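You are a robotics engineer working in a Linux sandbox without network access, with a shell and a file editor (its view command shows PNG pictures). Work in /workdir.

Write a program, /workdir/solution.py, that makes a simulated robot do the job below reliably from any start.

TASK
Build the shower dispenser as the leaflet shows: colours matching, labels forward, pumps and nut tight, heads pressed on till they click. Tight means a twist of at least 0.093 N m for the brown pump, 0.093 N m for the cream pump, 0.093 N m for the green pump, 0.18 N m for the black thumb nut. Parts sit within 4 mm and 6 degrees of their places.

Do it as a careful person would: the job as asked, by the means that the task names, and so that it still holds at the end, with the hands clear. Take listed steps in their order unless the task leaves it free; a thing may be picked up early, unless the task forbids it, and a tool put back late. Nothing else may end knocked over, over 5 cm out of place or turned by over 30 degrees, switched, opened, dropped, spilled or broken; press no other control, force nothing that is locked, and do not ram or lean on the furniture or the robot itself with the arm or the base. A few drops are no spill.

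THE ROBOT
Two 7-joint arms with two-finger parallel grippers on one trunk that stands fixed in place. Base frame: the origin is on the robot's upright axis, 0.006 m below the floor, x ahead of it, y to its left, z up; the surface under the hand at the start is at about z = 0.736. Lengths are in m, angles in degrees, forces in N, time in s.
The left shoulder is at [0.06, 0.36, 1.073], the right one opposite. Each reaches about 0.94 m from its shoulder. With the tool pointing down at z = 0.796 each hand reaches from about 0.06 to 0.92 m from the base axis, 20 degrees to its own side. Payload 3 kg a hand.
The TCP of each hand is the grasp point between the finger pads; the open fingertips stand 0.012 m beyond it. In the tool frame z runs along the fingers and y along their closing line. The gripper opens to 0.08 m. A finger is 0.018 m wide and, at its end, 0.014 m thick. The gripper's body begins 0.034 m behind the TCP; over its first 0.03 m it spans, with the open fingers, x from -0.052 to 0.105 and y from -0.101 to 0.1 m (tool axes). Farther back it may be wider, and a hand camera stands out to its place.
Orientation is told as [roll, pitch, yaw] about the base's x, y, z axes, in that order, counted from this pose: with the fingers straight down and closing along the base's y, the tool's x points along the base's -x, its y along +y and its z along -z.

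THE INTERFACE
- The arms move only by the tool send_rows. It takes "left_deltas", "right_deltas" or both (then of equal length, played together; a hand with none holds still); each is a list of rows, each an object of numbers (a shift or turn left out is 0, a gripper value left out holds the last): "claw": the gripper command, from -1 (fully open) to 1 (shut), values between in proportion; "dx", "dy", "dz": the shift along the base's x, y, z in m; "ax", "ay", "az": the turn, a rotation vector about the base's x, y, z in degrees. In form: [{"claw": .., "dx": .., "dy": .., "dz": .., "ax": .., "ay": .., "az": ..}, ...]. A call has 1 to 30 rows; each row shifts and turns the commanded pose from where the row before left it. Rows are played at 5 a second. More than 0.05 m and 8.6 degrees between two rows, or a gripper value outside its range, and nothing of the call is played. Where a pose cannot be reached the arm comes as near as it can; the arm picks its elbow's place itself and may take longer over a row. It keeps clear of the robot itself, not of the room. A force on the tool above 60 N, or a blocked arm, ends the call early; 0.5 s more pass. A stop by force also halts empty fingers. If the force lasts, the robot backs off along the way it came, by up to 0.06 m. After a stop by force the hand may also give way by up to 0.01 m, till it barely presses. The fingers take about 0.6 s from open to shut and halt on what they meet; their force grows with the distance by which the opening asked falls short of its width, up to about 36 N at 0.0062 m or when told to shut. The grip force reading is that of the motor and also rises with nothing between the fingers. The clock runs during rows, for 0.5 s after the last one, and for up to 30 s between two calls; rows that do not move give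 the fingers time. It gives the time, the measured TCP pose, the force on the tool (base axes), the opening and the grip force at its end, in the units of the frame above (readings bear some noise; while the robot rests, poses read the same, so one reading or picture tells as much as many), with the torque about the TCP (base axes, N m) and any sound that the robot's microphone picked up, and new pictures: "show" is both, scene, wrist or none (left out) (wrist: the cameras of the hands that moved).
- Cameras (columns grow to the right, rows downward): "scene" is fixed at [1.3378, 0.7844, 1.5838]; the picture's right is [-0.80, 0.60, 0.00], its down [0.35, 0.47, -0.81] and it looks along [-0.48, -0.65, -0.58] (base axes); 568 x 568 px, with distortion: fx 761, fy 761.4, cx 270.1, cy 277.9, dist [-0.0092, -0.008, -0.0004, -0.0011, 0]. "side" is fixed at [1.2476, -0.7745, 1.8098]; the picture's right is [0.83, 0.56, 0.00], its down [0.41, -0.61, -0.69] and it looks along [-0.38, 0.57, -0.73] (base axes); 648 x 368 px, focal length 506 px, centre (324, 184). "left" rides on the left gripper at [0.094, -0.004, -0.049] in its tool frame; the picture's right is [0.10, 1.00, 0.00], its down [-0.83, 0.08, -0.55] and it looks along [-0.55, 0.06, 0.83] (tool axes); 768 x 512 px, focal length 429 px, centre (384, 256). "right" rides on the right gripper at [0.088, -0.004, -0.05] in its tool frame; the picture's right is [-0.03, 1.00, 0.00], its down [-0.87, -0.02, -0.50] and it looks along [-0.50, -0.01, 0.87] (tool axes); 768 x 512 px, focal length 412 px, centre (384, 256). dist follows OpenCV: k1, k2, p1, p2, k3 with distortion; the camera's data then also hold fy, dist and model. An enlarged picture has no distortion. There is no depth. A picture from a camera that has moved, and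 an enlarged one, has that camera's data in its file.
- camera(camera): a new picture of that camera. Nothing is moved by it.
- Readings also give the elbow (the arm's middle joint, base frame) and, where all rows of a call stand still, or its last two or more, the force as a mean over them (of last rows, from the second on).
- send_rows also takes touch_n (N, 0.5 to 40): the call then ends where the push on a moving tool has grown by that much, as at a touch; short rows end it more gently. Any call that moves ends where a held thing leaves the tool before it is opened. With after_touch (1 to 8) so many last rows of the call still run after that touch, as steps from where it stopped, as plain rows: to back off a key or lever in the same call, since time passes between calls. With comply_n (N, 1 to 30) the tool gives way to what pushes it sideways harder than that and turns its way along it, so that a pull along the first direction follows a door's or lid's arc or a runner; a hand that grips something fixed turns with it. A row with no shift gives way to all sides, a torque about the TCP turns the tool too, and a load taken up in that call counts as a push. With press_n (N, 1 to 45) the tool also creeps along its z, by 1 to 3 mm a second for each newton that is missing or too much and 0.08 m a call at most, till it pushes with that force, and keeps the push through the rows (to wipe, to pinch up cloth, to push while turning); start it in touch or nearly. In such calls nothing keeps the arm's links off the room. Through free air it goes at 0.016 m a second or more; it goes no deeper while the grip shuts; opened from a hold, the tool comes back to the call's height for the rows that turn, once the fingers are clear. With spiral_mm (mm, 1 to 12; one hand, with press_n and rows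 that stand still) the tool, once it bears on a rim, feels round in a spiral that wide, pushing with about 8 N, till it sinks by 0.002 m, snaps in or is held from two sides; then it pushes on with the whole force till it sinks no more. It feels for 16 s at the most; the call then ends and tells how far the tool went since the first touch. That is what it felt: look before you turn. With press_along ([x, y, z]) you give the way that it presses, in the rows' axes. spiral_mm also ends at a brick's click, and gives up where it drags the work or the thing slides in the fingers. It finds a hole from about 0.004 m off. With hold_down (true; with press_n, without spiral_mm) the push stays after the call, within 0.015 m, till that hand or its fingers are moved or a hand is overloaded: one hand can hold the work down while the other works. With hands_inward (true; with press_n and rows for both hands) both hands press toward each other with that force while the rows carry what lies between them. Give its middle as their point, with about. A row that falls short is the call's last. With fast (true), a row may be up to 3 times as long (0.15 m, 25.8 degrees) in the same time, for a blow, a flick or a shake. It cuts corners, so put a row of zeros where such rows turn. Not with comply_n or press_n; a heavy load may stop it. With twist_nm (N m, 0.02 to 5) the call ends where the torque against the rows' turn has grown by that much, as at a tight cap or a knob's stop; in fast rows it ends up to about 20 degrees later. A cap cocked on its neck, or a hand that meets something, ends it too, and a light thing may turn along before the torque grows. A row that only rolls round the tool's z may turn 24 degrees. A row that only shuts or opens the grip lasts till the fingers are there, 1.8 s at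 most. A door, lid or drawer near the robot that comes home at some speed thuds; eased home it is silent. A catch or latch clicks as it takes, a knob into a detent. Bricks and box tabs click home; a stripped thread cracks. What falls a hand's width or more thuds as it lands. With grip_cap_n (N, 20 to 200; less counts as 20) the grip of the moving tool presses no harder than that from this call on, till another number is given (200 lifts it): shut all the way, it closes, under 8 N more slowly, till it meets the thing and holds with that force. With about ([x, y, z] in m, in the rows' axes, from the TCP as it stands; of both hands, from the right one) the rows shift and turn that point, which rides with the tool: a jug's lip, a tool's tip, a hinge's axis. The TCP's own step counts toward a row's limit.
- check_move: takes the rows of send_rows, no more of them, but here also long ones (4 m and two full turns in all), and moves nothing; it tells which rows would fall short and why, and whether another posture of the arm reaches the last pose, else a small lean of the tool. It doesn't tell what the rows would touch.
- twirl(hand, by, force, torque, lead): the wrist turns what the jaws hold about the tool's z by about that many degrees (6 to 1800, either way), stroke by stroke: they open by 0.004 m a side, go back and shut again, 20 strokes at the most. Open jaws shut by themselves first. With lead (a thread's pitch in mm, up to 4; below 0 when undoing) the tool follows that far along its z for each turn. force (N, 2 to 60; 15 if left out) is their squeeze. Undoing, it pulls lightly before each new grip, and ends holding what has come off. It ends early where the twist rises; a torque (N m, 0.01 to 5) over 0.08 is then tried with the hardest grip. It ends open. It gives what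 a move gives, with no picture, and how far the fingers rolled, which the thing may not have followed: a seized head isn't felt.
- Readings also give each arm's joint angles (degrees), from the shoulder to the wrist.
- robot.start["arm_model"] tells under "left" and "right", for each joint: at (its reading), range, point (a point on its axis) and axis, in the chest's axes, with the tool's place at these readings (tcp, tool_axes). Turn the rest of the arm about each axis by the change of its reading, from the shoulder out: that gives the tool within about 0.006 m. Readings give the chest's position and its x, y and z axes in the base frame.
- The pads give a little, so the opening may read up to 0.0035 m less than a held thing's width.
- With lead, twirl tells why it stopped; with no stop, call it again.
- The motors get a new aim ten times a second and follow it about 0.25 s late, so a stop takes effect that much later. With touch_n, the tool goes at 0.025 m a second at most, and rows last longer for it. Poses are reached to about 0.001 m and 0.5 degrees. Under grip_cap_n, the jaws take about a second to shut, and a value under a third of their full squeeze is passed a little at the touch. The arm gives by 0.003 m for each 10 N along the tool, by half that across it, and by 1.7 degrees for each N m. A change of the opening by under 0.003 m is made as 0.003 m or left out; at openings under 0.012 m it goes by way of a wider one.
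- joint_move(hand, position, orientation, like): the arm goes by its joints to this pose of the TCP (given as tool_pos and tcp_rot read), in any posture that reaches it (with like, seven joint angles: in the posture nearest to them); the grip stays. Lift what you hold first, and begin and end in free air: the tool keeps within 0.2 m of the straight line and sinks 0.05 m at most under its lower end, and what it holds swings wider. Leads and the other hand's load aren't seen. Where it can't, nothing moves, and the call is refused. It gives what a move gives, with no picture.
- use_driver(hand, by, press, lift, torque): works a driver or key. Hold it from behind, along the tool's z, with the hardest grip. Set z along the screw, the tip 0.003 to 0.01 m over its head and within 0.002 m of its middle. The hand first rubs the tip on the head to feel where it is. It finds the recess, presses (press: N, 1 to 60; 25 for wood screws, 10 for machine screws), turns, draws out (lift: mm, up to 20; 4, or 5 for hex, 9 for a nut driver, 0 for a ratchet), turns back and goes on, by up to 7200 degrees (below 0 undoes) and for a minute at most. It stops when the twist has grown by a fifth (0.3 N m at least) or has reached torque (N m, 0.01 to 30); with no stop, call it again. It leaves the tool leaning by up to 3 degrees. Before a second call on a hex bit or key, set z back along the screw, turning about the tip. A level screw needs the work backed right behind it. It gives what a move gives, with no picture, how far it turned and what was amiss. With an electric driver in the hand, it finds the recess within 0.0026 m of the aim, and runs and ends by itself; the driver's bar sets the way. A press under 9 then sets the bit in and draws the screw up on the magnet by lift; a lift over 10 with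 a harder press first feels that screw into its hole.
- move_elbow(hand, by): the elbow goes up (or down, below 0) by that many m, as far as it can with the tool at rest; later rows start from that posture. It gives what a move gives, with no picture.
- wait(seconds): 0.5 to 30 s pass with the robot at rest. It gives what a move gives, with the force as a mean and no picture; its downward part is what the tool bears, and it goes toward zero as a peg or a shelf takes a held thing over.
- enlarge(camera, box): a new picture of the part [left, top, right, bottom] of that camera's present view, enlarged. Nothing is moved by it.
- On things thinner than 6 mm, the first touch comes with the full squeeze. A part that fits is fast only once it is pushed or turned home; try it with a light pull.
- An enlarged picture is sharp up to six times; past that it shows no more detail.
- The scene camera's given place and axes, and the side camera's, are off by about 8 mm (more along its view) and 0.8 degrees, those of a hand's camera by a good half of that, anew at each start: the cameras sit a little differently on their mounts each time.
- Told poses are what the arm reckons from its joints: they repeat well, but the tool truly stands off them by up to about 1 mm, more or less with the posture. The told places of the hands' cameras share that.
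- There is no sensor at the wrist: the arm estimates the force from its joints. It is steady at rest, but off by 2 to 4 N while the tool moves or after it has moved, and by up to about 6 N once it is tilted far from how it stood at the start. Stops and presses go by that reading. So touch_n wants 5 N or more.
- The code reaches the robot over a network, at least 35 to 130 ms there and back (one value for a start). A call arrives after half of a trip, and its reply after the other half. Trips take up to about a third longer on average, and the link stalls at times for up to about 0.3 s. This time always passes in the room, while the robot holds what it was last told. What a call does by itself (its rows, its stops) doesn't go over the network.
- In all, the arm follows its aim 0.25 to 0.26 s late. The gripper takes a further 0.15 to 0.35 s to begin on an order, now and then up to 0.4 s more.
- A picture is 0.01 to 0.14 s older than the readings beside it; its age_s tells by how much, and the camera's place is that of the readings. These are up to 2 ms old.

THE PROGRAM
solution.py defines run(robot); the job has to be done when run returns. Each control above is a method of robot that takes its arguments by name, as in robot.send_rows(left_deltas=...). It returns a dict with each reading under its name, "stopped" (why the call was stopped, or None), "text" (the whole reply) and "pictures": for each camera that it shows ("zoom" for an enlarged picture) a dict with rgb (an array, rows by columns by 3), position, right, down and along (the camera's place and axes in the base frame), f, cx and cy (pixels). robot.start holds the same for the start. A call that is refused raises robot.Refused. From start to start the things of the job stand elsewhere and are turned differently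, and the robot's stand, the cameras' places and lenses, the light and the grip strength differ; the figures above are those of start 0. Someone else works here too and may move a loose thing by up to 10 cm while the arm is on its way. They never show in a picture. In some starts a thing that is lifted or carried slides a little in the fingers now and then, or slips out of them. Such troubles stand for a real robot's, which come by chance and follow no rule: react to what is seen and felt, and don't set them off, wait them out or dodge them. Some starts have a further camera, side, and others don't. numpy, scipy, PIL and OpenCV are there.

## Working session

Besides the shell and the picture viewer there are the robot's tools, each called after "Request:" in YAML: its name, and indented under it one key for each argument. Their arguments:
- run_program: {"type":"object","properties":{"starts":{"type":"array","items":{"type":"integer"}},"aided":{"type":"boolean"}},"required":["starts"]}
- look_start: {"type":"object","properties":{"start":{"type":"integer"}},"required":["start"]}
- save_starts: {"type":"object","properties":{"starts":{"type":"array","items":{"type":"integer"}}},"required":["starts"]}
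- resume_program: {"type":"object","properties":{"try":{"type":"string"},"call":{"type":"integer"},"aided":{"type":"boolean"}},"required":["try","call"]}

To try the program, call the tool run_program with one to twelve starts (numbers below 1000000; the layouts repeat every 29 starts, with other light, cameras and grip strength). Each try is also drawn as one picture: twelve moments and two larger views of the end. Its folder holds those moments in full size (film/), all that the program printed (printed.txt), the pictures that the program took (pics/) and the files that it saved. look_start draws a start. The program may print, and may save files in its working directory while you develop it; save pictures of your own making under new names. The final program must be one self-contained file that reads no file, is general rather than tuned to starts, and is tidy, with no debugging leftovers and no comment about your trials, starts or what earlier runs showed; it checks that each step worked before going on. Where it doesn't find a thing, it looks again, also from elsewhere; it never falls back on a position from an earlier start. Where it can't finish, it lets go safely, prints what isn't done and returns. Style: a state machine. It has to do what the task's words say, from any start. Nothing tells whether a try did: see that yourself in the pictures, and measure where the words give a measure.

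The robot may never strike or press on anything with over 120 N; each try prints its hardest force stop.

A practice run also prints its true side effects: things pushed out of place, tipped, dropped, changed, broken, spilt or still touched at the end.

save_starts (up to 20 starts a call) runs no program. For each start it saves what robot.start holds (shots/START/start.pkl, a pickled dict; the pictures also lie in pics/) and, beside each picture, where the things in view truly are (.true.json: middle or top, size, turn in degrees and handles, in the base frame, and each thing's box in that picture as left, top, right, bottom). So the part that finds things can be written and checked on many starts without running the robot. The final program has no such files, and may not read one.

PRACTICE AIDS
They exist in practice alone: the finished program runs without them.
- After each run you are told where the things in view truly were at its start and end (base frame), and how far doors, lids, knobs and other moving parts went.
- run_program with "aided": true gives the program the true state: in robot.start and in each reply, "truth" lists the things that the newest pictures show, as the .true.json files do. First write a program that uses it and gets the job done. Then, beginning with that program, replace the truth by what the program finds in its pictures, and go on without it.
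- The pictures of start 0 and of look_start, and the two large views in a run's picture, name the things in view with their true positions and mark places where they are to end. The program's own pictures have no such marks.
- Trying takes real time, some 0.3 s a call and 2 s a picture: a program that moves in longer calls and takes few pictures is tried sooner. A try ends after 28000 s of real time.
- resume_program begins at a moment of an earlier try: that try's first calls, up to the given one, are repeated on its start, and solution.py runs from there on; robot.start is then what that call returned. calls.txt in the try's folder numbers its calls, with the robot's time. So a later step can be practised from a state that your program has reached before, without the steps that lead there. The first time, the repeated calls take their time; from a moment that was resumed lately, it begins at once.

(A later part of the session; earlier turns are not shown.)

```bash
cd /workdir; cat src/e_arm.py
```

```text
from d_scene import *
# ---------------------------------------------------------------- the arms

TOOL_DOWN = np.diag([-1.0, 1.0, -1.0])
WIDEST, EMPTY = 0.08, 0.8 * MM


class Trouble(Exception):
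    """A step did not work out; the state machine decides how to go on."""


def balls(radius, xs, ys, zs):
    centres = box(xs, ys, zs)
    return np.c_[centres, np.full(len(centres), radius)] * MM


# Balls (x, y, z, radius) that fill one finger, counted from its pad, and the gripper's body, in tool axes.
FINGER = np.vstack([balls(3, (-6.3, 0, 6.3), (3, 7.3, 11.7), (9.3, 3, -3)), balls(7, (-4, 4), [17.3], [-28])]
                   + [balls(4.5, (-5.5, 0, 5.5), [y], [z]) for y, z in ((12, -9), (15.5, -15), (19, -21))])
PALM = np.vstack([balls(10, (-9, 9), np.linspace(-89, 89, 15), [-44]), balls(22, [0], np.linspace(-80, 80, 11), [-60]),
                  balls(28, [0], np.linspace(-76, 76, 7), (-84, -106)), balls(9, [-44], (-9, 9), (-56, -67, -78)),
                  balls(25, [100], [0], [-68])]
                 + [balls(11, [x], [0], [z]) for x, z in ((38, -92), (53, -86), (68, -80))])
WRIST = np.vstack([balls(47, [0], [0], (-145, -170, -195, -220)), balls(25, (-15, 15), (-78, -50, 50, 78), [-137]),
                   balls(20, (-26, 26), (-15, 15), [-128])])


def pads(width):
    return [(FINGER + [0, width / 2, 0, 0]) * [1, side, 1, 1] for side in (-1, 1)]


def tool_room(tools, widths, obstacles):
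    """The gap between the gripper, at each of these poses, and the obstacles."""
    room = np.full(len(tools), Obstacles.FAR)
    groups = [(PALM, 0, 1.5 * MM), (FINGER, 1, 0), (FINGER * [1, -1, 1, 1], -1, 0), (WRIST, 0, 4 * MM)]
    for group, side, allowance in groups:
        hopeful = room > -2 * MM
        places = (tools @ shift(np.multiply.outer(widths, side * Y / 2)))[hopeful]
        room[hopeful] = np.minimum(room[hopeful], obstacles.gaps(apply(places, group[:, :3]), group[:, 3] + allowance))
    return room


class Chain:
    """The kinematics of one arm, for many postures at once."""

    def __init__(self, model, chest):
        self.at = np.radians(model["at"])
        self.low, self.high = np.radians(model["range"]).T
        self.points, self.axes = apply(chest, model["point"]), unit(model["axis"]) @ chest[:3, :3].T
        self.tool = chest @ pose(Rotation.from_matrix(np.transpose(model["tool_axes"])).as_matrix(), model["tcp"])
        self.twists = np.zeros((7, 4, 4))
        self.twists[:, :3, :3] = np.cross(np.eye(3), self.axes[:, None])
        self.twists[:, :3, 3] = np.cross(self.points, self.axes)
        self.squares = self.twists @ self.twists
        self.rest = np.radians([0, 20, 0, 95, 0, 70, -45])
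        shoulder, upper, elbow, wrist = self.points[1:5]
        forearm = self.axes[4] * np.sign(self.axes[4] @ (wrist - elbow))
        limbs = [(1, shoulder + k * (upper - shoulder), 0.08 - 0.03 * k) for k in (0, 0.25, 0.5, 0.75)]
        limbs += [(3, elbow + k * self.axes[3], 0.057) for k in (-0.06, -0.02, 0.02, 0.06)]
        limbs += [(3, wrist - k * forearm, 0.06) for k in (0.33, 0.28, 0.23)]
        limbs += [(joint, (elbow + end) / 2, 0.057)
                  for joint, end in ((2, upper + 0.25 * (shoulder - upper)), (3, wrist - 0.3 * forearm))]
        inward = -np.sign(shoulder[1]) * self.axes[5]
        limbs += [(4, wrist + k * inward, 0.052) for k in (-0.012, 0.022, 0.056, 0.09)]
        limbs += [(4, wrist - back * forearm + k * inward, 0.045)
                  for back, k in ((0.185, 0.035), (0.15, 0.062), (0.11, 0.08), (0.06, 0.088))]
        self.limb_joints, self.limb_centres, self.limb_radii = (np.array(column) for column in zip(*limbs))

    def links(self, postures):
        change = (np.atleast_2d(postures) - self.at)[..., None, None]
        links = np.eye(4) + np.sin(change) * self.twists + (1 - np.cos(change)) * self.squares
        for joint in range(1, 7):
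            links[:, joint] = links[:, joint - 1] @ links[:, joint]
        return links

    def forward(self, postures):
        return self.links(postures)[:, -1] @ self.tool

    def limbs(self, postures):
        links = self.links(postures)[:, self.limb_joints]
        return (links[..., :3, :3] @ self.limb_centres[..., None])[..., 0] + links[..., :3, 3]

    def jacobian(self, postures):
        links = self.links(postures)
        tools = links[:, -1] @ self.tool
        axes = np.einsum("njab,jb->nja", links[..., :3, :3], self.axes)
        points = np.einsum("njab,jb->nja", links[..., :3, :3], self.points) + links[..., :3, 3]
        return tools, np.concatenate([np.cross(axes, tools[:, None, :3, 3] - points), axes], 2).transpose(0, 2, 1)

    def solve(self, goals, postures, rounds=12, liking=None):
        """Postures near the given ones (drawn towards liking) for these tool poses, and which are reached."""
        postures = np.array(np.broadcast_to(postures, (len(goals), 7)))
        for k in range(rounds):
            tools, jacobian = self.jacobian(postures)
            error = difference(tools, goals)[..., None]
            drift = np.zeros_like(postures)
            if liking is not None and k < rounds - 6:
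                drift = (liking - postures) * [0, 0.2, 0.4, 0.1, 0.25, 0.1, 0]
                drift += 0.8 * (np.clip(postures, self.low + 0.4, self.high - 0.4) - postures)
            elif np.abs(error).max(initial=0) < 1e-4:
                break
            back = jacobian.transpose(0, 2, 1)
            step = drift + (back @ np.linalg.solve(jacobian @ back + 4e-4 * np.eye(6),
                                                   error - jacobian @ drift[..., None]))[..., 0]
            step *= 0.5 / np.maximum(np.abs(step).max(1, keepdims=True), 0.5)
            postures = np.clip(postures + step, self.low + 0.06, self.high - 0.06)
        return postures, norm(error[..., 0]) < 1e-3

    def postures_for(self, goals, swivel=0.0):
        """A natural posture for each tool pose, with the elbow swung out by about swivel radians."""
        seeds = np.tile(self.rest, (len(goals), 1))
        wrists = goals[:, :3, 3] - 0.2 * goals[:, :3, 2] - self.points[0]
        seeds[:, 0] = np.radians(heading(wrists)) * self.axes[0, 2] - 0.8 * swivel
        seeds[:, 2] = swivel
        tools, jacobian = self.jacobian(seeds)
        local = np.swapaxes(tools[:, :3, :3], 1, 2) @ goals[:, :3, :3]
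        roll = np.arctan2(local[:, 1, 0] - local[:, 0, 1], local[:, 0, 0] + local[:, 1, 1])
        seeds[:, 6] += roll * (jacobian[:, 3:, 6] * tools[:, :3, 2]).sum(1)
        return self.solve(goals, seeds, 22, seeds)

    def strain(self, postures):
        """How awkward postures are: 0 for easy ones, above 1 near a joint's stop or a singularity."""
        postures = np.atleast_2d(postures)
        jacobian = self.jacobian(postures)[1] * np.array([1, 1, 1, 0.4, 0.4, 0.4])[:, None]
        agility = np.sqrt(np.abs(np.linalg.eigvalsh(jacobian @ jacobian.transpose(0, 2, 1))[:, 0]))
        spare = np.minimum(postures - self.low, self.high - postures).min(1)
        stretched = np.clip((0.75 - postures[:, 3]) / 0.17, 0, None)
        return (0.025 / (agility + 1e-6)) ** 2 + (0.1 / np.maximum(spare, 1e-3)) ** 2 + stretched ** 2


class Hand:
    """One arm with its gripper and camera."""

    def __init__(self, robot, name, scene):
        start = robot.start
        self.robot, self.name, self.scene, self.other = robot, name, scene, None
        self.chain = Chain(start["arm_model"][name], pose(np.transpose(start["chest axes"]), start["chest position"]))
        self.load = self.hold = self.grip = self.illusion = None
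        self.clicked = False
        self.note(start)
        self.haven, self.mount = self.pose, Mount()
        self.lens = inverse(self.pose) @ View(start["pictures"][name]).told
        self.berth = pose(TOOL_DOWN, self.chain.points[0] * [1, 1.65, 1] + [0.33, 0, 0.12])

    # -- calls

    def note(self, reply, aim=None):
        """Takes in the readings of a call. aim is the pose that the arm is told to hold, where that is known."""
        def read(key):
            return np.array(reply[f"{self.name}_{key}"], float)

        self.pose = pose(Rotation.from_euler("xyz", read("tcp_rot"), degrees=True).as_matrix() @ TOOL_DOWN,
                         read("tool_pos"))
        self.aim = self.pose if aim is None or apart(aim, self.pose, 3 * MM, 2.5) > 1 else aim
        self.posture, self.width = np.radians(read("joint angles")), float(read("gripper_width"))
        self.stopped = reply["stopped"] or ""
        self.clicked |= re.search("heard.*(snap|click)", reply["text"]) is not None
        if self.load:
            self.load.pose = self.pose @ self.hold
            if self.width < EMPTY or "left the tool" in self.stopped:
                part, self.load = self.load, None
                part.lose()
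                raise Trouble(f"the {part.name} slipped out of the fingers")

    def rows(self, step, count, claw=None, **options):
        """Plays one step, a shift and a rotation vector, cut into so many rows."""
        row = dict(zip(("dx", "dy", "dz", "ax", "ay", "az"), (np.r_[step[:3], np.degrees(step[3:])] / count).tolist()))
        if claw is not None:
            row["claw"] = float(np.clip(claw, -1, 1))
        reply = self.robot.send_rows(**{f"{self.name}_deltas": [row] * count}, **options)
        if reply["stopped"]:
            gone = reply[f"{self.name}_tool_pos"] - self.aim[:3, 3]
            step = step * (gone @ step[:3]) / (step[:3] @ step[:3] + 1e-12)
        unsure = "press_n" in options or "measured" in (reply["stopped"] or "")
        self.note(reply, None if unsure else nudged(self.aim, step))

    def slide(self, goal, pace=0.02, **options):
        """Goes straight to a pose, pace metres a row. Tells whether it went all the way."""
        step, count = difference(self.aim, goal), len(line(self.aim, goal, pace, 7))
        for batch in np.array_split(range(count), (count + 29) // 30):
            self.rows(step * len(batch) / count, len(batch), **options)
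            if self.stopped:
                return False
        return True

    def withdraw(self, way):
        """Goes to free air by these offsets from where the tool is. Tells whether nothing held it back."""
        stops = shift(way) @ self.aim
        self.haven = stops[-1]
        return all(self.slide(stop, touch_n=15) for stop in stops)

    def press_down(self):
        """Pushes down, first gently and then hard, till a click is heard. Tells whether it was."""
        for force in (22, 40):
            if not self.clicked and self.slide(shift(-0.045 * Z) @ self.aim, 0.004, touch_n=force):
                break
        return self.clicked

    def jaws(self, width):
        self.rows(np.zeros(6), 2, claw=1 - 2 * width / WIDEST)

    def take(self, part, grip, hold):
        """Notes that the fingers hold a part, whose pose in tool axes is hold."""
        self.load, self.grip, self.hold, self.clicked, self.illusion = part, grip, hold, False, None

    def sighted(self, eye):
        """Takes in the load's pose as one picture gave it. One picture tells distance poorly, but errs the same way
        each time: the first after a grip mostly shows that error, and later ones how the load has slid."""
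        hold = inverse(self.pose) @ self.load.pose
        slip = (hold @ inverse(self.hold))[:3, 3]
        sight = unit(slip - apply(inverse(self.pose), eye))
        spread, error, doubt = ((0.6, 0.6, 1.4), 0, 3) if self.illusion is None else ((1, 1, 1), self.illusion, 1)
        weighted = sight / np.square(spread)
        self.illusion = (weighted @ slip + error / doubt ** 2) / (weighted @ sight + 1 / doubt ** 2)
        self.hold = shift(-self.illusion * sight) @ hold

    def let_go(self, width):
        self.load = None
        self.jaws(width)

    def swing_to(self, posture, goal=None):
        goal = self.chain.forward(posture)[0] if goal is None else goal
        with warnings.catch_warnings(action="ignore"):
            angles = Rotation.from_matrix(goal[:3, :3] @ TOOL_DOWN).as_euler("xyz", degrees=True)
        self.haven = None
        self.note(self.robot.joint_move(hand=self.name, position=goal[:3, 3].tolist(), orientation=angles.tolist(),
                                        like=np.degrees(posture).tolist()), goal)
        if self.stopped:
            raise Trouble(f"the {self.name} arm was stopped: {self.stopped}")
        self.haven = self.aim

    def picture(self):
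        picture = self.robot.camera(camera=self.name)["pictures"][self.name]
        return self.scene.balance(View(picture, self.mount, self.pose, self.width))

    # -- room

    def bulk(self, postures):
        """Balls that fill the whole arm at these postures: their centres and radii."""
        tool = np.vstack([WRIST[:4], balls(50, [0], (-65, 0, 65), [-80]), balls(35, [90], [0], [-72]),
                          balls(35, [0], (-35, 35), [-15])])
        centres = np.concatenate([self.chain.limbs(postures), apply(self.chain.forward(postures), tool[:, :3])], 1)
        return centres, np.r_[self.chain.limb_radii, tool[:, 3]]

    def limb_room(self, postures, obstacles):
        return obstacles.gaps(self.chain.limbs(postures)[:, 2:], self.chain.limb_radii[2:] + 3 * MM)

    def room(self, postures, obstacles):
        """The gap that the arm and its load leave to the obstacles and to the other arm."""
        tools = self.chain.forward(postures)
        room = np.minimum(tool_room(tools, self.width, obstacles), self.limb_room(postures, obstacles))
        if self.load:
            room = np.minimum(room, obstacles.gaps(apply(tools @ self.hold, self.load.shape.rough_skin), 0.0))
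        (mine, radii), (theirs, others) = self.bulk(postures), self.other.bulk(self.other.posture)
        between = norm(mine[:, :, None] - theirs[0]) - radii[:, None] - others
        return np.minimum(room, between.min((1, 2)) - 0.03)

    def near(self, tools):
        return norm(tools[:, :3, 3] - 0.207 * tools[:, :3, 2] - self.chain.points[0]) < 0.81

    def reach(self, tools, obstacles):
        """For each tool pose, a posture whose limbs are clear, and its cost: infinite where there is none."""
        postures, costs = np.tile(self.chain.rest, (len(tools), 1)), np.full(len(tools), np.inf)
        hopeful = self.near(tools)
        cramped = np.zeros(len(tools), bool)
        for swivel in (0.0, -0.9, 0.9, -0.45, 0.45, -1.6, 1.6):
            todo = np.flatnonzero((hopeful if abs(swivel) in (0, 0.9) else cramped) & (costs > 0.7))
            if len(todo):
                found, reached = self.chain.postures_for(tools[todo], swivel)
                strain, room = self.chain.strain(found), self.limb_room(found, obstacles)
                cost = strain + 0.1 * abs(swivel) + 0.05 * found[:, 4] ** 2 + 2.5 * (1 - room / Obstacles.FAR) ** 2
                cramped[todo] |= reached & (room < Obstacles.FAR)
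                better = reached & (strain < 1.2) & (room > 3 * MM) & (cost < costs[todo])
                postures[todo[better]], costs[todo[better]] = found[better], cost[better]
        return postures, costs

    def reach_along(self, tools, ways, obstacles):
        """Like reach(), where the arm must also go each of these ways. Gives the postures at the first way's end."""
        postures, costs = self.reach(tools, obstacles)
        able, ends = np.flatnonzero(np.isfinite(costs)), postures.copy()
        for way in ways[::-1] if len(able) else ():
            moved = postures[able]
            for offset in along(np.broadcast_to(way, (len(tools),) + way.shape[-2:])[able], 0.04)[1:]:
                moved, reached = self.chain.solve(shift(offset) @ tools[able], moved)
                easy = reached & (self.chain.strain(moved) < 1.5) & (self.limb_room(moved, obstacles) > 3 * MM)
                costs[able[~easy]] = np.inf
            ends[able] = moved
        return ends, costs

    # -- travel

    def route(self, target, obstacles, margin):
        """Postures to swing through, in turn, to reach the target posture with this margin to spare; or None."""
        ends = np.array([self.posture, target])
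        end_room, tools = self.room(ends, obstacles), self.chain.forward(ends)
        end_room = np.minimum(end_room - np.clip(0.3 * end_room, 0.7 * MM, 2 * MM), 0.6 * margin)

        def clear(a, b):
            way = np.linspace(a, b, int(np.abs(b - a) @ [0.8, 0.8, 0.7, 0.6, 0.3, 0.3, 0.15] / 0.005) + 2)
            from_ends = np.abs(way[:, None] - ends).max(2)
            needed = np.minimum((end_room + 2 * margin * from_ends).min(1), margin)
            batches = [slice(k, None, 20) for k in (10, 0, 5, 15)] + [needed < 0.015]
            return all((self.room(way[k], obstacles) >= needed[k]).all() for k in batches if len(way[k]))

        if clear(*ends):
            return [target]
        for height in tools[:, 2, 3].max() + np.array([0.0, 0.05, 0.12, 0.2, 0.3]):
            raised = tools.copy()
            raised[:, 2, 3] = height
            first, second = self.chain.solve(raised, ends)[0]
            for stops in ([first], [second], [first, second]):
                if all(clear(a, b) for a, b in zip([ends[0]] + stops, stops + [target])):
                    return stops + [target]
        trees = [[(ends[0], [])], [(ends[1], [])]]
        for attempt in range(240):
            grown, waiting = trees[attempt % 2], trees[1 - attempt % 2]
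            stop = ends[0] + self.scene.random.random(7) * (ends[1] - ends[0]) + self.scene.random.normal(size=7) * 0.3
            stop[1] -= 0.4 * self.scene.random.random()
            stop = np.clip(stop, self.chain.low + 0.2, self.chain.high - 0.2)
            parent, trail = min(grown, key=lambda node: norm(node[0] - stop))
            if stop[3] > 0.6 and clear(parent, stop):
                grown.append((stop, trail + [stop]))
                partner, rest = min(waiting, key=lambda node: norm(node[0] - stop))
                if clear(stop, partner):
                    stops = trail + [stop] + rest[::-1]
                    return (stops[::-1] if attempt % 2 else stops) + [target]
        return None

    def swing(self, start, end, goal=None):
        """Goes from one posture to another, in legs that are short and nearly straight."""
        path = self.chain.forward(np.linspace(start, end, 9))[:, :3, 3]
        bulge, change = path - np.linspace(path[0], path[-1], 9), np.abs(end - start)
        if (change < [0.8, 0.8, 0.8, 0.8, 1.0, 1.0, 2.5]).all() and norm(bulge).max() < 0.1 and bulge[:, 2].min() > -0.03:
            try:
                return self.swing_to(end, goal)
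            except self.robot.Refused:
                if change.max() < 0.2:
                    raise
        self.swing(start, (start + end) / 2)
        return self.swing((start + end) / 2, end, goal)

    def travel(self, target, goal=None):
        """Takes the arm through free air to a posture, whose tool pose is goal."""
        if goal is not self.berth and not self.other.load:
            self.other.park()
        obstacles = self.scene.obstacles(without=[self.load])
        stops = next(filter(None, (self.route(target, obstacles, margin) for margin in (0.022, 0.016, 0.01, 0.006))), None)
        if not stops:
            raise Trouble(f"the {self.name} arm finds no clear way")
        for start, end in itertools.pairwise([self.posture] + stops):
            self.swing(start, end, goal if end is target else None)

    def choose(self, tools, costs, margin=0.015):
        """The best of these tool poses to go to: its whole cost, its posture and the pose; or None."""
        obstacles = self.scene.obstacles(without=[self.load])
        keep = np.flatnonzero(np.isfinite(costs) & self.near(tools))
        keep = keep[np.argsort(costs[keep])[:400]]
        keep = keep[tool_room(tools[keep], self.width, obstacles) > margin]
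        postures, strain = self.reach(tools[keep], obstacles)
        total = costs[keep] + strain + 0.12 * np.abs(postures - self.posture).max(1, initial=0)
        if not np.isfinite(total).any():
            return None
        return total.min(), postures[total.argmin()], tools[keep[total.argmin()]]

    def aims(self, eyes, target):
        """Tool poses that point the camera from each eye at the target, rolled in twelve ways, and their costs."""
        cameras = frame(target - np.atleast_2d(eyes), [0.6, 0.79, 0.1], eyes)[:, None] @ turn(Z, np.arange(0, 360, 30))
        tools = cameras @ inverse(self.lens @ self.mount.pose)
        lean = angle(tools[..., :3, 2], -Z)
        return tools, np.where(lean < 75, (lean / 70) ** 2, np.inf)

    @property
    def parked(self):
        return norm(self.pose[:3, 3] - self.berth[:3, 3]) < 0.02

    def park(self):
        """Takes the arm up and to its own side, out of the other's way."""
        if not self.parked:
            self.travel(self.chain.postures_for(self.berth[None])[0][0], self.berth)
```

```bash
cd /workdir; cat src/f_plan.py
```

```text
from e_arm import *
# ---------------------------------------------------------------- planning

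ANY_LEAN = np.arange(-170, 181, 10)
LEAST_GAP = 0.6 * MM
# How high over its seat a part starts its way down, and how far the tool may lean from its axis then.
RISE = {"bottle": 0.055, "pump": 0.085, "plate": 0.045, "nut": 0.032, "head": 0.036}
SEAT_LEAN = {"bottle": 25, "pump": 100, "plate": 22, "nut": 7, "head": 13}


def hold(point, width, cost, closings=ALL_ROUND, leans=ANY_LEAN, backs=(3,), rolls=(0,), cants=(0,)):
    """Ways to take a part at a point (mm, degrees). The tool is turned round the part's axis, canted towards one
    finger, leant round its closing line, rolled round its own axis, and kept so far back."""
    closing, lean, back, roll, cant = np.array(list(itertools.product(closings, leans, backs, rolls, cants)), float).T
    poses = turn(Z, closing) @ turn(X, cant) @ turn(Y, lean) @ pose(TOOL_DOWN) @ turn(Z, roll)
    return np.array(point), poses @ shift(np.outer(-back * MM, Z)), width, cost + 0.03 * np.abs(back - backs[0])


HOLDS = {
    "bottle": [hold((0, 0, MOUTH), 21.6, 0, leans=(0, -10, 10, -20, 20), backs=(2, 4)),
               hold((0, 0, SHOULDER), 45, 0.5, SQUARE, np.arange(-30, 31, 10), (-8, 0)),
               *(hold((0, 0, z), 45, cost, SQUARE, np.arange(-130, 131, 10), (4, 14, 22))
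                 for z, cost in ((25, 1), (42, 0.7), (60, 0.7)))],
    "pump": [hold((0, 0, COLLAR / 2), 29.7, 0, backs=(2, 5)),
             *(hold((0, 0, COLLAR / 2), width, cost, leans=(-90, 90), backs=[back], rolls=(-roll, roll))
               for roll, width, back, cost in ((90, COLLAR, 20, 1.5), (70, 24.5, 20, 2.5), (50, 29, 20, 2.5),
                                               (20, 33, 9, 1.5))),
             *(hold((0, 0, z), width, cost) for z, width, cost in
               ((29, 13.1, 1.2), (37, 6.3, 1.2), (42, 6.3, 1.5), (-12, 11.3, 0.8), (-16, 11.3, 1.2),
                (-38, 3.8, 2), (-50, 3.8, 2.3), (-62, 3.8, 2.6)))],
    "plate": [hold((x, LIP_Y, LIP), 2, (x / 55) ** 2, (0, 180), np.arange(-40, 41, 5), (0, 1, 2, 3))
              for x in (0, -31, 31, -55, 55)],
    "nut": [hold((0, 0, 9.6), 23.2, 0, backs=(4, 6)), hold((0, 0, 13), 23.2, 0.3, backs=(4, 6)),
            hold((0, 0, 13), 23.2, 1.2, leans=np.arange(-50, 51, 5), backs=[10])],
    "head": [*(hold((0, 0, z), 24.1, cost, backs=(5, 2, 7)) for z, cost in ((HEAD / 2, 0), (14, 0.3), (3, 0.6))),
             hold((0, 0, 14), 24.1, 1.2, leans=np.arange(-50, 51, 5), backs=[10]),
             hold((0, 0, HEAD / 2), 28, 2, backs=[7], cants=(-22, 22)),
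             hold((0, -25, 14), 6.3, 1.5, (90, 270), backs=(2, 5)),
             hold((0, -13.5, 10), 51, 1.2, (0, 180, -12, 12, 168, 192), backs=(3, 7), cants=(0, -22, 22))],
}


@dataclass
class Grips:
    """Poses of the tool in a part's own frame, each with its width and cost."""
    poses: np.ndarray
    widths: np.ndarray
    costs: np.ndarray

    def __getitem__(self, index):
        return Grips(self.poses[index], self.widths[index], self.costs[index])

    @property
    def leans(self):
        return angle(self.poses[..., :3, 2], -Z)


@dataclass
class Move:
    """One way to take a part and set it down. The ways are offsets of the tool from where it grips or lets go."""
    hand: Hand
    grip: Grips
    cost: float
    pick_posture: np.ndarray
    opening: float = 0.0
    way_in: np.ndarray = None
    way_out: np.ndarray = None
    purpose: str = None
    goal: np.ndarray = None
    way_down: np.ndarray = None
    way_back: np.ndarray = None
    place_posture: np.ndarray = None


@cache
def grips_of(kind, shape, scale):
    found = [(shift(point * scale) @ poses, np.full(len(poses), width * scale), costs)
             for point, poses, width, costs in HOLDS[kind]]
    grips = Grips(*map(np.concatenate, zip(*found)))
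    return grips[tool_room(grips.poses, grips.widths + 2 * MM, Obstacles(shape.skin)) > LEAST_GAP]


def way_room(tools, widths, ways, obstacles):
    """The least gap that the gripper leaves on a way from each pose."""
    room, widths = np.full(len(tools), Obstacles.FAR), np.broadcast_to(widths, len(tools))
    for offset in along(ways):
        hopeful = room > LEAST_GAP
        moved = (shift(offset) @ tools)[hopeful]
        room[hopeful] = np.minimum(room[hopeful], tool_room(moved, widths[hopeful], obstacles))
    return room


def ways_back(tools, widths, obstacles):
    """For each pose, a clear way between it and free air for the open gripper, and the gap on that way."""
    back = -tools[:, :3, 2]
    ways, room = np.zeros((len(tools), 1, 3)), np.zeros(len(tools))
    for direction in (back, back * 0 + Z, unit(back * [1, 1, 0.15])):
        todo = room <= LEAST_GAP
        ways[todo, 0] = 0.05 * direction[todo]
        room[todo] = way_room(tools[todo], np.broadcast_to(widths, len(tools))[todo], ways[todo], obstacles)
    return ways, room


def tightness(room):
    return np.where(room > LEAST_GAP, 1.5 * np.exp(-room / (2.5 * MM)), np.inf)


class Planner:
    """Finds a hand, a grip and clear ways to bring one part nearer to its seat."""

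    def __init__(self, scene, hands, part, place=None, others=None):
        self.scene, self.hands, self.part = scene, hands, part
        self.others = others or scene.obstacles(without=[part])
        self.holder = next((hand for hand in hands if hand.load is part and place is None), None)
        self.place, self.supposed = part.pose if place is None else place, place is not None
        if part.round and 20 < tilt(self.place) < 160 and not self.holder:
            self.place = frame(self.place[:3, 2], Z, self.place[:3, 3])

    # -- taking the part

    @cached_property
    def everything(self):
        return Obstacles(np.vstack([self.others.points, apply(self.place, self.part.shape.skin)]), self.scene.ground)

    def gaps_along(self, way):
        skin = apply(self.place, self.part.shape.rough_skin)
        return self.scene.clearance(skin + along(way, 0.006)[:, None], [self.part])

    def exits(self):
        """Ways on which the part itself comes free."""
        if tilt(self.place) < 25 and self.place[2, 3] > self.scene.ground(self.place[:3, 3]) + 5 * MM \
                and self.scene.holds(self.place[:3, 3]):
            return [np.outer([0.01, RISE[self.part.kind]], unit(self.place[:3, 2] + Z))]
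        ways = [np.array([0.01 * Z, 0.06 * Z])]
        if self.supposed:
            return ways
        ways += [np.array([0.01 * (Z + side), 0.05 * (Z + side)]) for side in 0.6 * compass(ALL_ROUND[::3])]
        ways += [np.array([0.004 * Z + 0.002 * side, 0.02 * Z + length * side])
                 for length in (0.06, 0.12) for side in compass(ALL_ROUND[::2])]
        exits = []
        for way in ways:
            gaps = self.gaps_along(np.vstack([way, way[-1] + 0.06 * Z]))
            if gaps.min() > min(gaps[0], 0) - 0.5 * MM and gaps[-3:].min() > 5 * MM and gaps[5:].min() > MM:
                exits.append((norm(way[-1, :2]) - 8 * gaps.mean(), way))
        return [way for _, way in sorted(exits, key=lambda item: item[0])[:12]]

    @cached_property
    def picks(self):
        """The first halves of all moves, the cheapest first."""
        if self.holder:
            grip = Grips(inverse(self.holder.hold), self.holder.width + 2 * MM, self.holder.grip.costs)
            return [Move(self.holder, grip, 0.0, self.holder.posture)]
        grips = grips_of(self.part.kind, self.part.shape, self.scene.unit)
        grips = grips[(angle((self.place @ grips.poses)[:, :3, 2], -Z) < 72) & (grips.costs < (1 if self.supposed else 9))]
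        grips = grips[tool_room(self.place @ grips.poses, grips.widths + 5 * MM, self.others) > LEAST_GAP]
        tools, count = self.place @ grips.poses, len(grips.costs)
        costs, openings, ways_in = np.full(count, np.inf), np.zeros(count), np.zeros((count, 1, 3))
        for spare, extra in ((0.012, 0), (0.005, 0.8)):
            todo = np.isinf(costs)
            openings[todo] = grips.widths[todo] + spare
            ways_in[todo], room = ways_back(tools[todo], openings[todo], self.everything)
            costs[todo] = tightness(room) + extra
        ways_out, squeeze = np.zeros((count, 2, 3)), np.full(count, np.inf)
        for rank, way in enumerate(self.exits()):
            todo = np.flatnonzero(np.isfinite(costs) & (squeeze > 0.1 + 0.03 * rank))
            cost = tightness(way_room(tools[todo], grips.widths[todo], way, self.others)) + 0.03 * rank
            better = cost < squeeze[todo]
            ways_out[todo[better]], squeeze[todo[better]] = way, cost[better]
        costs = np.maximum(costs, squeeze) + grips.costs + (angle(tools[:, :3, 2], -Z) / 70) ** 2 + self.scene.dread(tools)
        keep, picks = np.flatnonzero(np.isfinite(costs)), []
        for hand in self.hands:
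            above, strain = hand.reach_along(tools[keep], [ways_in[keep], ways_out[keep]], self.others)
            picks += [Move(hand, grips[k], costs[k] + extra, posture, openings[k], ways_in[k], ways_out[k])
                      for k, extra, posture in zip(keep, strain, above) if extra < np.inf]
        return sorted(picks, key=lambda pick: pick.cost)

    @property
    def pick_cost(self):
        return self.picks[0].cost if self.picks else np.inf

    # -- setting it down

    def cheapest(self, purpose, goals, goal_costs, rise, dislike=lambda grip: 0):
        """The cheapest move to any of the goals and that goal's number. dislike(grip) adds to a grip's cost."""
        ranked = sorted(((pick.cost + dislike(pick.grip), pick) for pick in self.picks), key=lambda item: item[0])
        best, least, tried, way_down = (None, None), np.inf, set(), np.array([rise * Z])
        for cost, pick in ranked:
            if cost + goal_costs.min(initial=np.inf) + 0.3 + 0.03 * len(tried) >= least or len(tried) > 120:
                break
            hand, grip = pick.hand, pick.grip
            key = (hand.name, *(grip.poses[2] if self.part.round else grip.poses[:3]).round(2).ravel())
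            if key in tried:
                continue
            tried.add(key)
            tools = goals @ grip.poses
            lean = angle(tools[:, :3, 2], -Z)
            total = cost + goal_costs + (lean / 90) ** 2
            keep = np.flatnonzero((lean < 102) & hand.near(tools) & (total < least))
            keep = keep[tool_room(tools[keep], grip.widths + 8 * MM, self.others) > LEAST_GAP]
            keep = keep[np.argsort(total[keep])[:80]]
            ways, room = ways_back(tools[keep], grip.widths + 8 * MM, self.others)
            room = np.minimum(room, way_room(tools[keep], grip.widths, way_down, self.others))
            keep, ways, room = (values[room > LEAST_GAP] for values in (keep, ways, room))
            above, strain = hand.reach_along(tools[keep], [way_down, ways], self.others)
            total = total[keep] + tightness(room) + strain + self.scene.dread(tools[keep])
            total += 0.08 * np.abs(above - pick.pick_posture).max(1, initial=0)
            if total.min(initial=np.inf) < least:
                k, least = total.argmin(), total.min()
                best = replace(pick, cost=least, purpose=purpose, goal=goals[keep[k]], way_down=way_down,
                               way_back=ways[k], place_posture=above[k]), keep[k]
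        return best

    def leading_on(self, purpose, goals, rests, costs, rise, sequel):
        """A cheap move to one of the goals, such that sequel() finds a next move from where the part then rests."""
        for _ in range(2 if self.supposed else 5):
            move, k = self.cheapest(purpose, goals, costs, rise)
            if not move or sequel(Planner(self.scene, self.hands, self.part, rests[k], self.others)):
                return move
            steps = difference(rests, rests[k])
            alike = (norm(steps[:, 3:]) < 0.8) | (self.part.round and tilt(rests[k]) < 20)
            costs = costs + np.where(alike & (norm(steps[:, :3]) < 0.04), np.inf, 0.3 * alike)
        return None

    def to_seat(self):
        part = self.part
        seat = shift(Z * PUMP_PERCH * self.scene.unit * (part.kind == "pump")) @ self.scene.seat(part)
        goals = seat @ turn(Z, np.arange(0, 360, 15) if part.round else [0])

        def dislike(grip):
            weak = grip.costs > (0.9 if part.kind in ("bottle", "plate") else 0.5)
            askew = part.kind == "head" and abs(grip.poses[1, 1]) > 0.3
            return np.inf if grip.leans > SEAT_LEAN[part.kind] or weak or askew else grip.leans / 60

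        return self.cheapest("seat", goals, np.zeros(len(goals)), RISE[part.kind], dislike)[0]

    def to_rack(self):
        holes = self.scene.at(RACK_HOLES)
        depths = np.outer(np.r_[np.arange(-65, -12, 4), 8], Z) * self.scene.unit
        holes = holes[self.scene.clearance(holes[:, None] + depths, [self.part, self.scene.fixture]) > 6 * MM]
        drop, spin, hole = box((0, 8, 22), np.arange(0, 360, 20), range(len(holes))).reshape(-1, 3).T
        rests = shift(holes[hole.astype(int)]) @ turn(Z, spin)
        goals = shift(np.outer(drop * MM, Z)) @ rests
        return self.leading_on("rack", goals, rests, drop / 20, RISE["pump"], Planner.to_seat)

    def spot_costs(self, points, radius=0.02):
        """How unfit places are for the part: too near other things, or too far from the arms that need it."""
        def distance(height):
            standing = self.others.points[self.others.points[:, 2] > self.scene.fixture.pose[2, 3] + height]
            return cKDTree(thinned(standing[:, :2], 0.003)).query(points[:, :2])[0]

        def stretch(hands):
            return np.min([norm((points - hand.chain.points[0])[:, :2]) for hand in hands], axis=0)

        room = distance(MM) - radius
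        takers = {pick.hand for pick in self.picks if pick.cost < self.pick_cost + 2} or self.hands
        builder = min(self.hands, key=lambda hand: norm(hand.chain.points[0] - self.scene.holder.middle))
        return (2 * np.exp(-room / 0.02) + 3 * np.exp(-distance(0.035) / 0.05)
                + sum(15 * np.clip(stretch(hands) - 0.73, 0, None) for hands in (takers, [builder])))

    def spots(self, radius):
        """Free places on the board, with their costs."""
        inset = radius / MM + 10
        cells = self.scene.at(box(np.arange(BOARD_X[0] + inset, BOARD_X[1] - inset, 10),
                                  np.arange(BOARD_Y[0] + inset, BOARD_Y[1] - inset, 10), [0]))
        costs, found = self.spot_costs(cells, radius) + 0.2 * self.scene.random.random(len(cells)), []
        for _ in range(7):
            found.append((cells[costs.argmin()], costs.min()))
            costs[norm(cells - found[-1][0]) < 0.06] = np.inf
        return found

    def to_spot(self, up, sequel):
        """A move that sets the part on a free spot, with this direction of its own upward."""
        shape, goals, rests, costs = self.part.shape, [], [], []
        spins, now = turn(Z, ALL_ROUND[::3]), self.place[2, :3]
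        lie = swing(up, Z) @ shift(-shape.middle)
        slants = [slant for slant in (0, 10, 20) if slant == 0 or (angle(now, up) > 50 and self.part.kind != "bottle")]
        for spot, cost in self.spots(min(norm(apply(lie, shape.corners)[:, :2]).max(), 0.042)):
            for slant, drop in itertools.product(slants, (0, 0.005)):
                leaning = turn(lie[:3, :3] @ np.cross(now, up) + 1e-9 * X, slant) @ lie
                rest, goal = (shift(spot + Z * (rise - apply(way, shape.corners)[:, 2].min())) @ spins @ way
                              for way, rise in ((lie, 0), (leaning, drop)))
                skins = apply(rest, shape.rough_skin)
                free = np.minimum(*(self.others.gaps(skins + rise * Z, 0.0) for rise in (0.012, 0.04))) > 0.0105
                goals, rests = goals + list(goal[free]), rests + list(rest[free])
                costs += [cost + 80 * drop + slant / 30] * free.sum()
        return self.leading_on("spot", *map(np.array, (goals, rests, costs)), 0.04, sequel) if goals else None

    def to_stand(self):
        """A move after which the part stands ready for its seat."""
        return self.to_rack() if self.part.kind == "pump" else self.to_spot(Z, Planner.to_seat)

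    def onward(self):
        return self.to_seat() or self.to_stand()

    def aside(self, sequel=onward):
        """A move that lays the part on a free spot: much as it lies now, or on its side if it is upside down."""
        now = self.place[2, :3]
        sides = compass(np.array({"bottle": SQUARE, "head": (14, 166)}.get(self.part.kind, ALL_ROUND[::3])))
        if self.part.kind == "plate" or (tilt(self.place) < 45 and self.part.kind != "pump"):
            return self.to_spot(Z, sequel)
        if self.part.round and 20 < tilt(self.place) < 160:
            return self.to_spot(unit(now * [1, 1, 0]), sequel)
        nearest = sides[np.argsort(angle(sides, now))[:1 + (tilt(self.place) > 150)]]
        return next(filter(None, (self.to_spot(side, sequel) for side in nearest)), None)

    def drag(self):
        """A move that presses on the part with shut fingers and draws it to where it is easier to take."""
        skin, centre = apply(self.place, self.part.shape.skin), apply(self.place, self.part.core)
        tops = thinned(skin[np.argsort(-skin[:, 2])], [0.014, 0.014, 9])
        leans = np.concatenate([turn(Y, (0, -20, 20, 30, 40)), turn(X, (-20, 20))])
        turns = (turn(Z, ALL_ROUND[::2])[:, None] @ leans @ pose(TOOL_DOWN)).reshape(-1, 4, 4)
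        tips = np.c_[-np.sign(turns[:, 2, :2].round(2)) * [0.008, 0.013], np.full(len(turns), 0.012)]
        tools = (shift(tops + 3 * MM * Z)[:, None] @ turns @ shift(-tips)).reshape(-1, 4, 4)
        costs = np.add.outer(norm((tops - centre)[:, :2]) / 0.02, angle(turns[:, :3, 2], -Z) / 40).ravel()
        way_in, moves = np.array([0.04 * Z]), []
        keep = np.any([hand.near(tools) for hand in self.hands], axis=0)
        keep &= self.scene.random.random(len(keep)) * keep.sum() < 2000
        keep[keep] = way_room(tools[keep], 0.0, way_in, self.everything) > LEAST_GAP
        keep[keep] = np.min([hand.reach(tools[keep], self.others)[1] for hand in self.hands], axis=0) < np.inf
        tools, costs = tools[keep], costs[keep] + self.scene.dread(tools[keep])
        ways = np.concatenate([length * compass(ALL_ROUND) for length in (0.03, 0.06, 0.1, 0.16)])[:, None]
        gains = np.subtract(*np.split(self.spot_costs(centre + np.vstack([0 * Z, ways[:, 0]])), [1]))
        for k in np.argsort(3 * norm(ways[:, 0]) - gains) if len(tools) else ():
            way, gaps, options = ways[k], self.gaps_along(ways[k] + 0.3 * MM * Z), []
            if gaps.min() < min(gaps[0], 0) - MM:
                continue
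            keep = np.flatnonzero(way_room(tools, 0.0, way, self.others) > 2 * MM)
            keep = keep[np.argsort(costs[keep])[:100]]
            for hand in self.hands:
                above, strain = hand.reach_along(tools[keep], [way_in, way], self.others)
                options += [Move(hand, Grips(inverse(self.place) @ tool, 0.0, 0.0), cost, posture, 0.0, way_in, way, "drag")
                            for tool, cost, posture in zip(tools[keep], costs[keep] + strain, above) if cost < np.inf]
            if options:
                moves.append((gains[k], min(options, key=lambda move: move.cost)))
                if Planner(self.scene, self.hands, self.part, shift(way[0]) @ self.place, self.others).picks:
                    return moves[-1][1]
            if len(moves) > 11:
                break
        return moves[0][1] if moves and moves[0][0] > 0.1 else None

    def anywhere(self):
        """Any move that takes the part to where there is more room, or nearer to the arms."""
        move = self.aside(bool) or self.to_spot(self.place[2, :3], bool)
        if self.holder:
            return move
        before, after = self.spot_costs(apply(np.array([self.place, move.goal if move else self.place]), self.part.core))
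        return move if after < before - 0.5 else self.drag() or move

    def best(self, due=True):
        """The move that brings the part nearest to its seat, but into it only if it is due; or None."""
        direct = self.to_seat() if due and self.part.faced else None
        return direct or self.to_stand() or self.aside() or self.anywhere()


def boxed_in(scene, hands, part):
    """Whether a part will be much harder to take once the parts before it are in their seats."""
    earlier = {other: scene.seat(other) for other in scene.parts.values()
               if STEPS.index(other.kind) <= STEPS.index(part.kind) and other is not part}
    if part.kind == STEPS[0] or norm(part.centre - scene.holder.middle) > 0.3:
        return False
    later = Planner(scene.supposing(earlier), hands, part).pick_cost
    return later > 2.5 and later >= Planner(scene.supposing(dict.fromkeys(earlier)), hands, part).pick_cost + 1


def hindrance(scene, hands, part):
    """A loose part that keeps this one from being taken and can be taken itself, or None."""
    near = [other for other in scene.loose() if other is not part and norm(other.centre - part.centre) < 0.25]
    gone = dict.fromkeys(near)
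    if Planner(scene.supposing(gone), hands, part).picks:
        for other in sorted(near, key=lambda other: -norm(other.centre - part.centre)):
            del gone[other]
            if not Planner(scene.supposing(gone), hands, part).picks:
                if Planner(scene, hands, other).picks:
                    return other
                gone[other] = None
    return None
```

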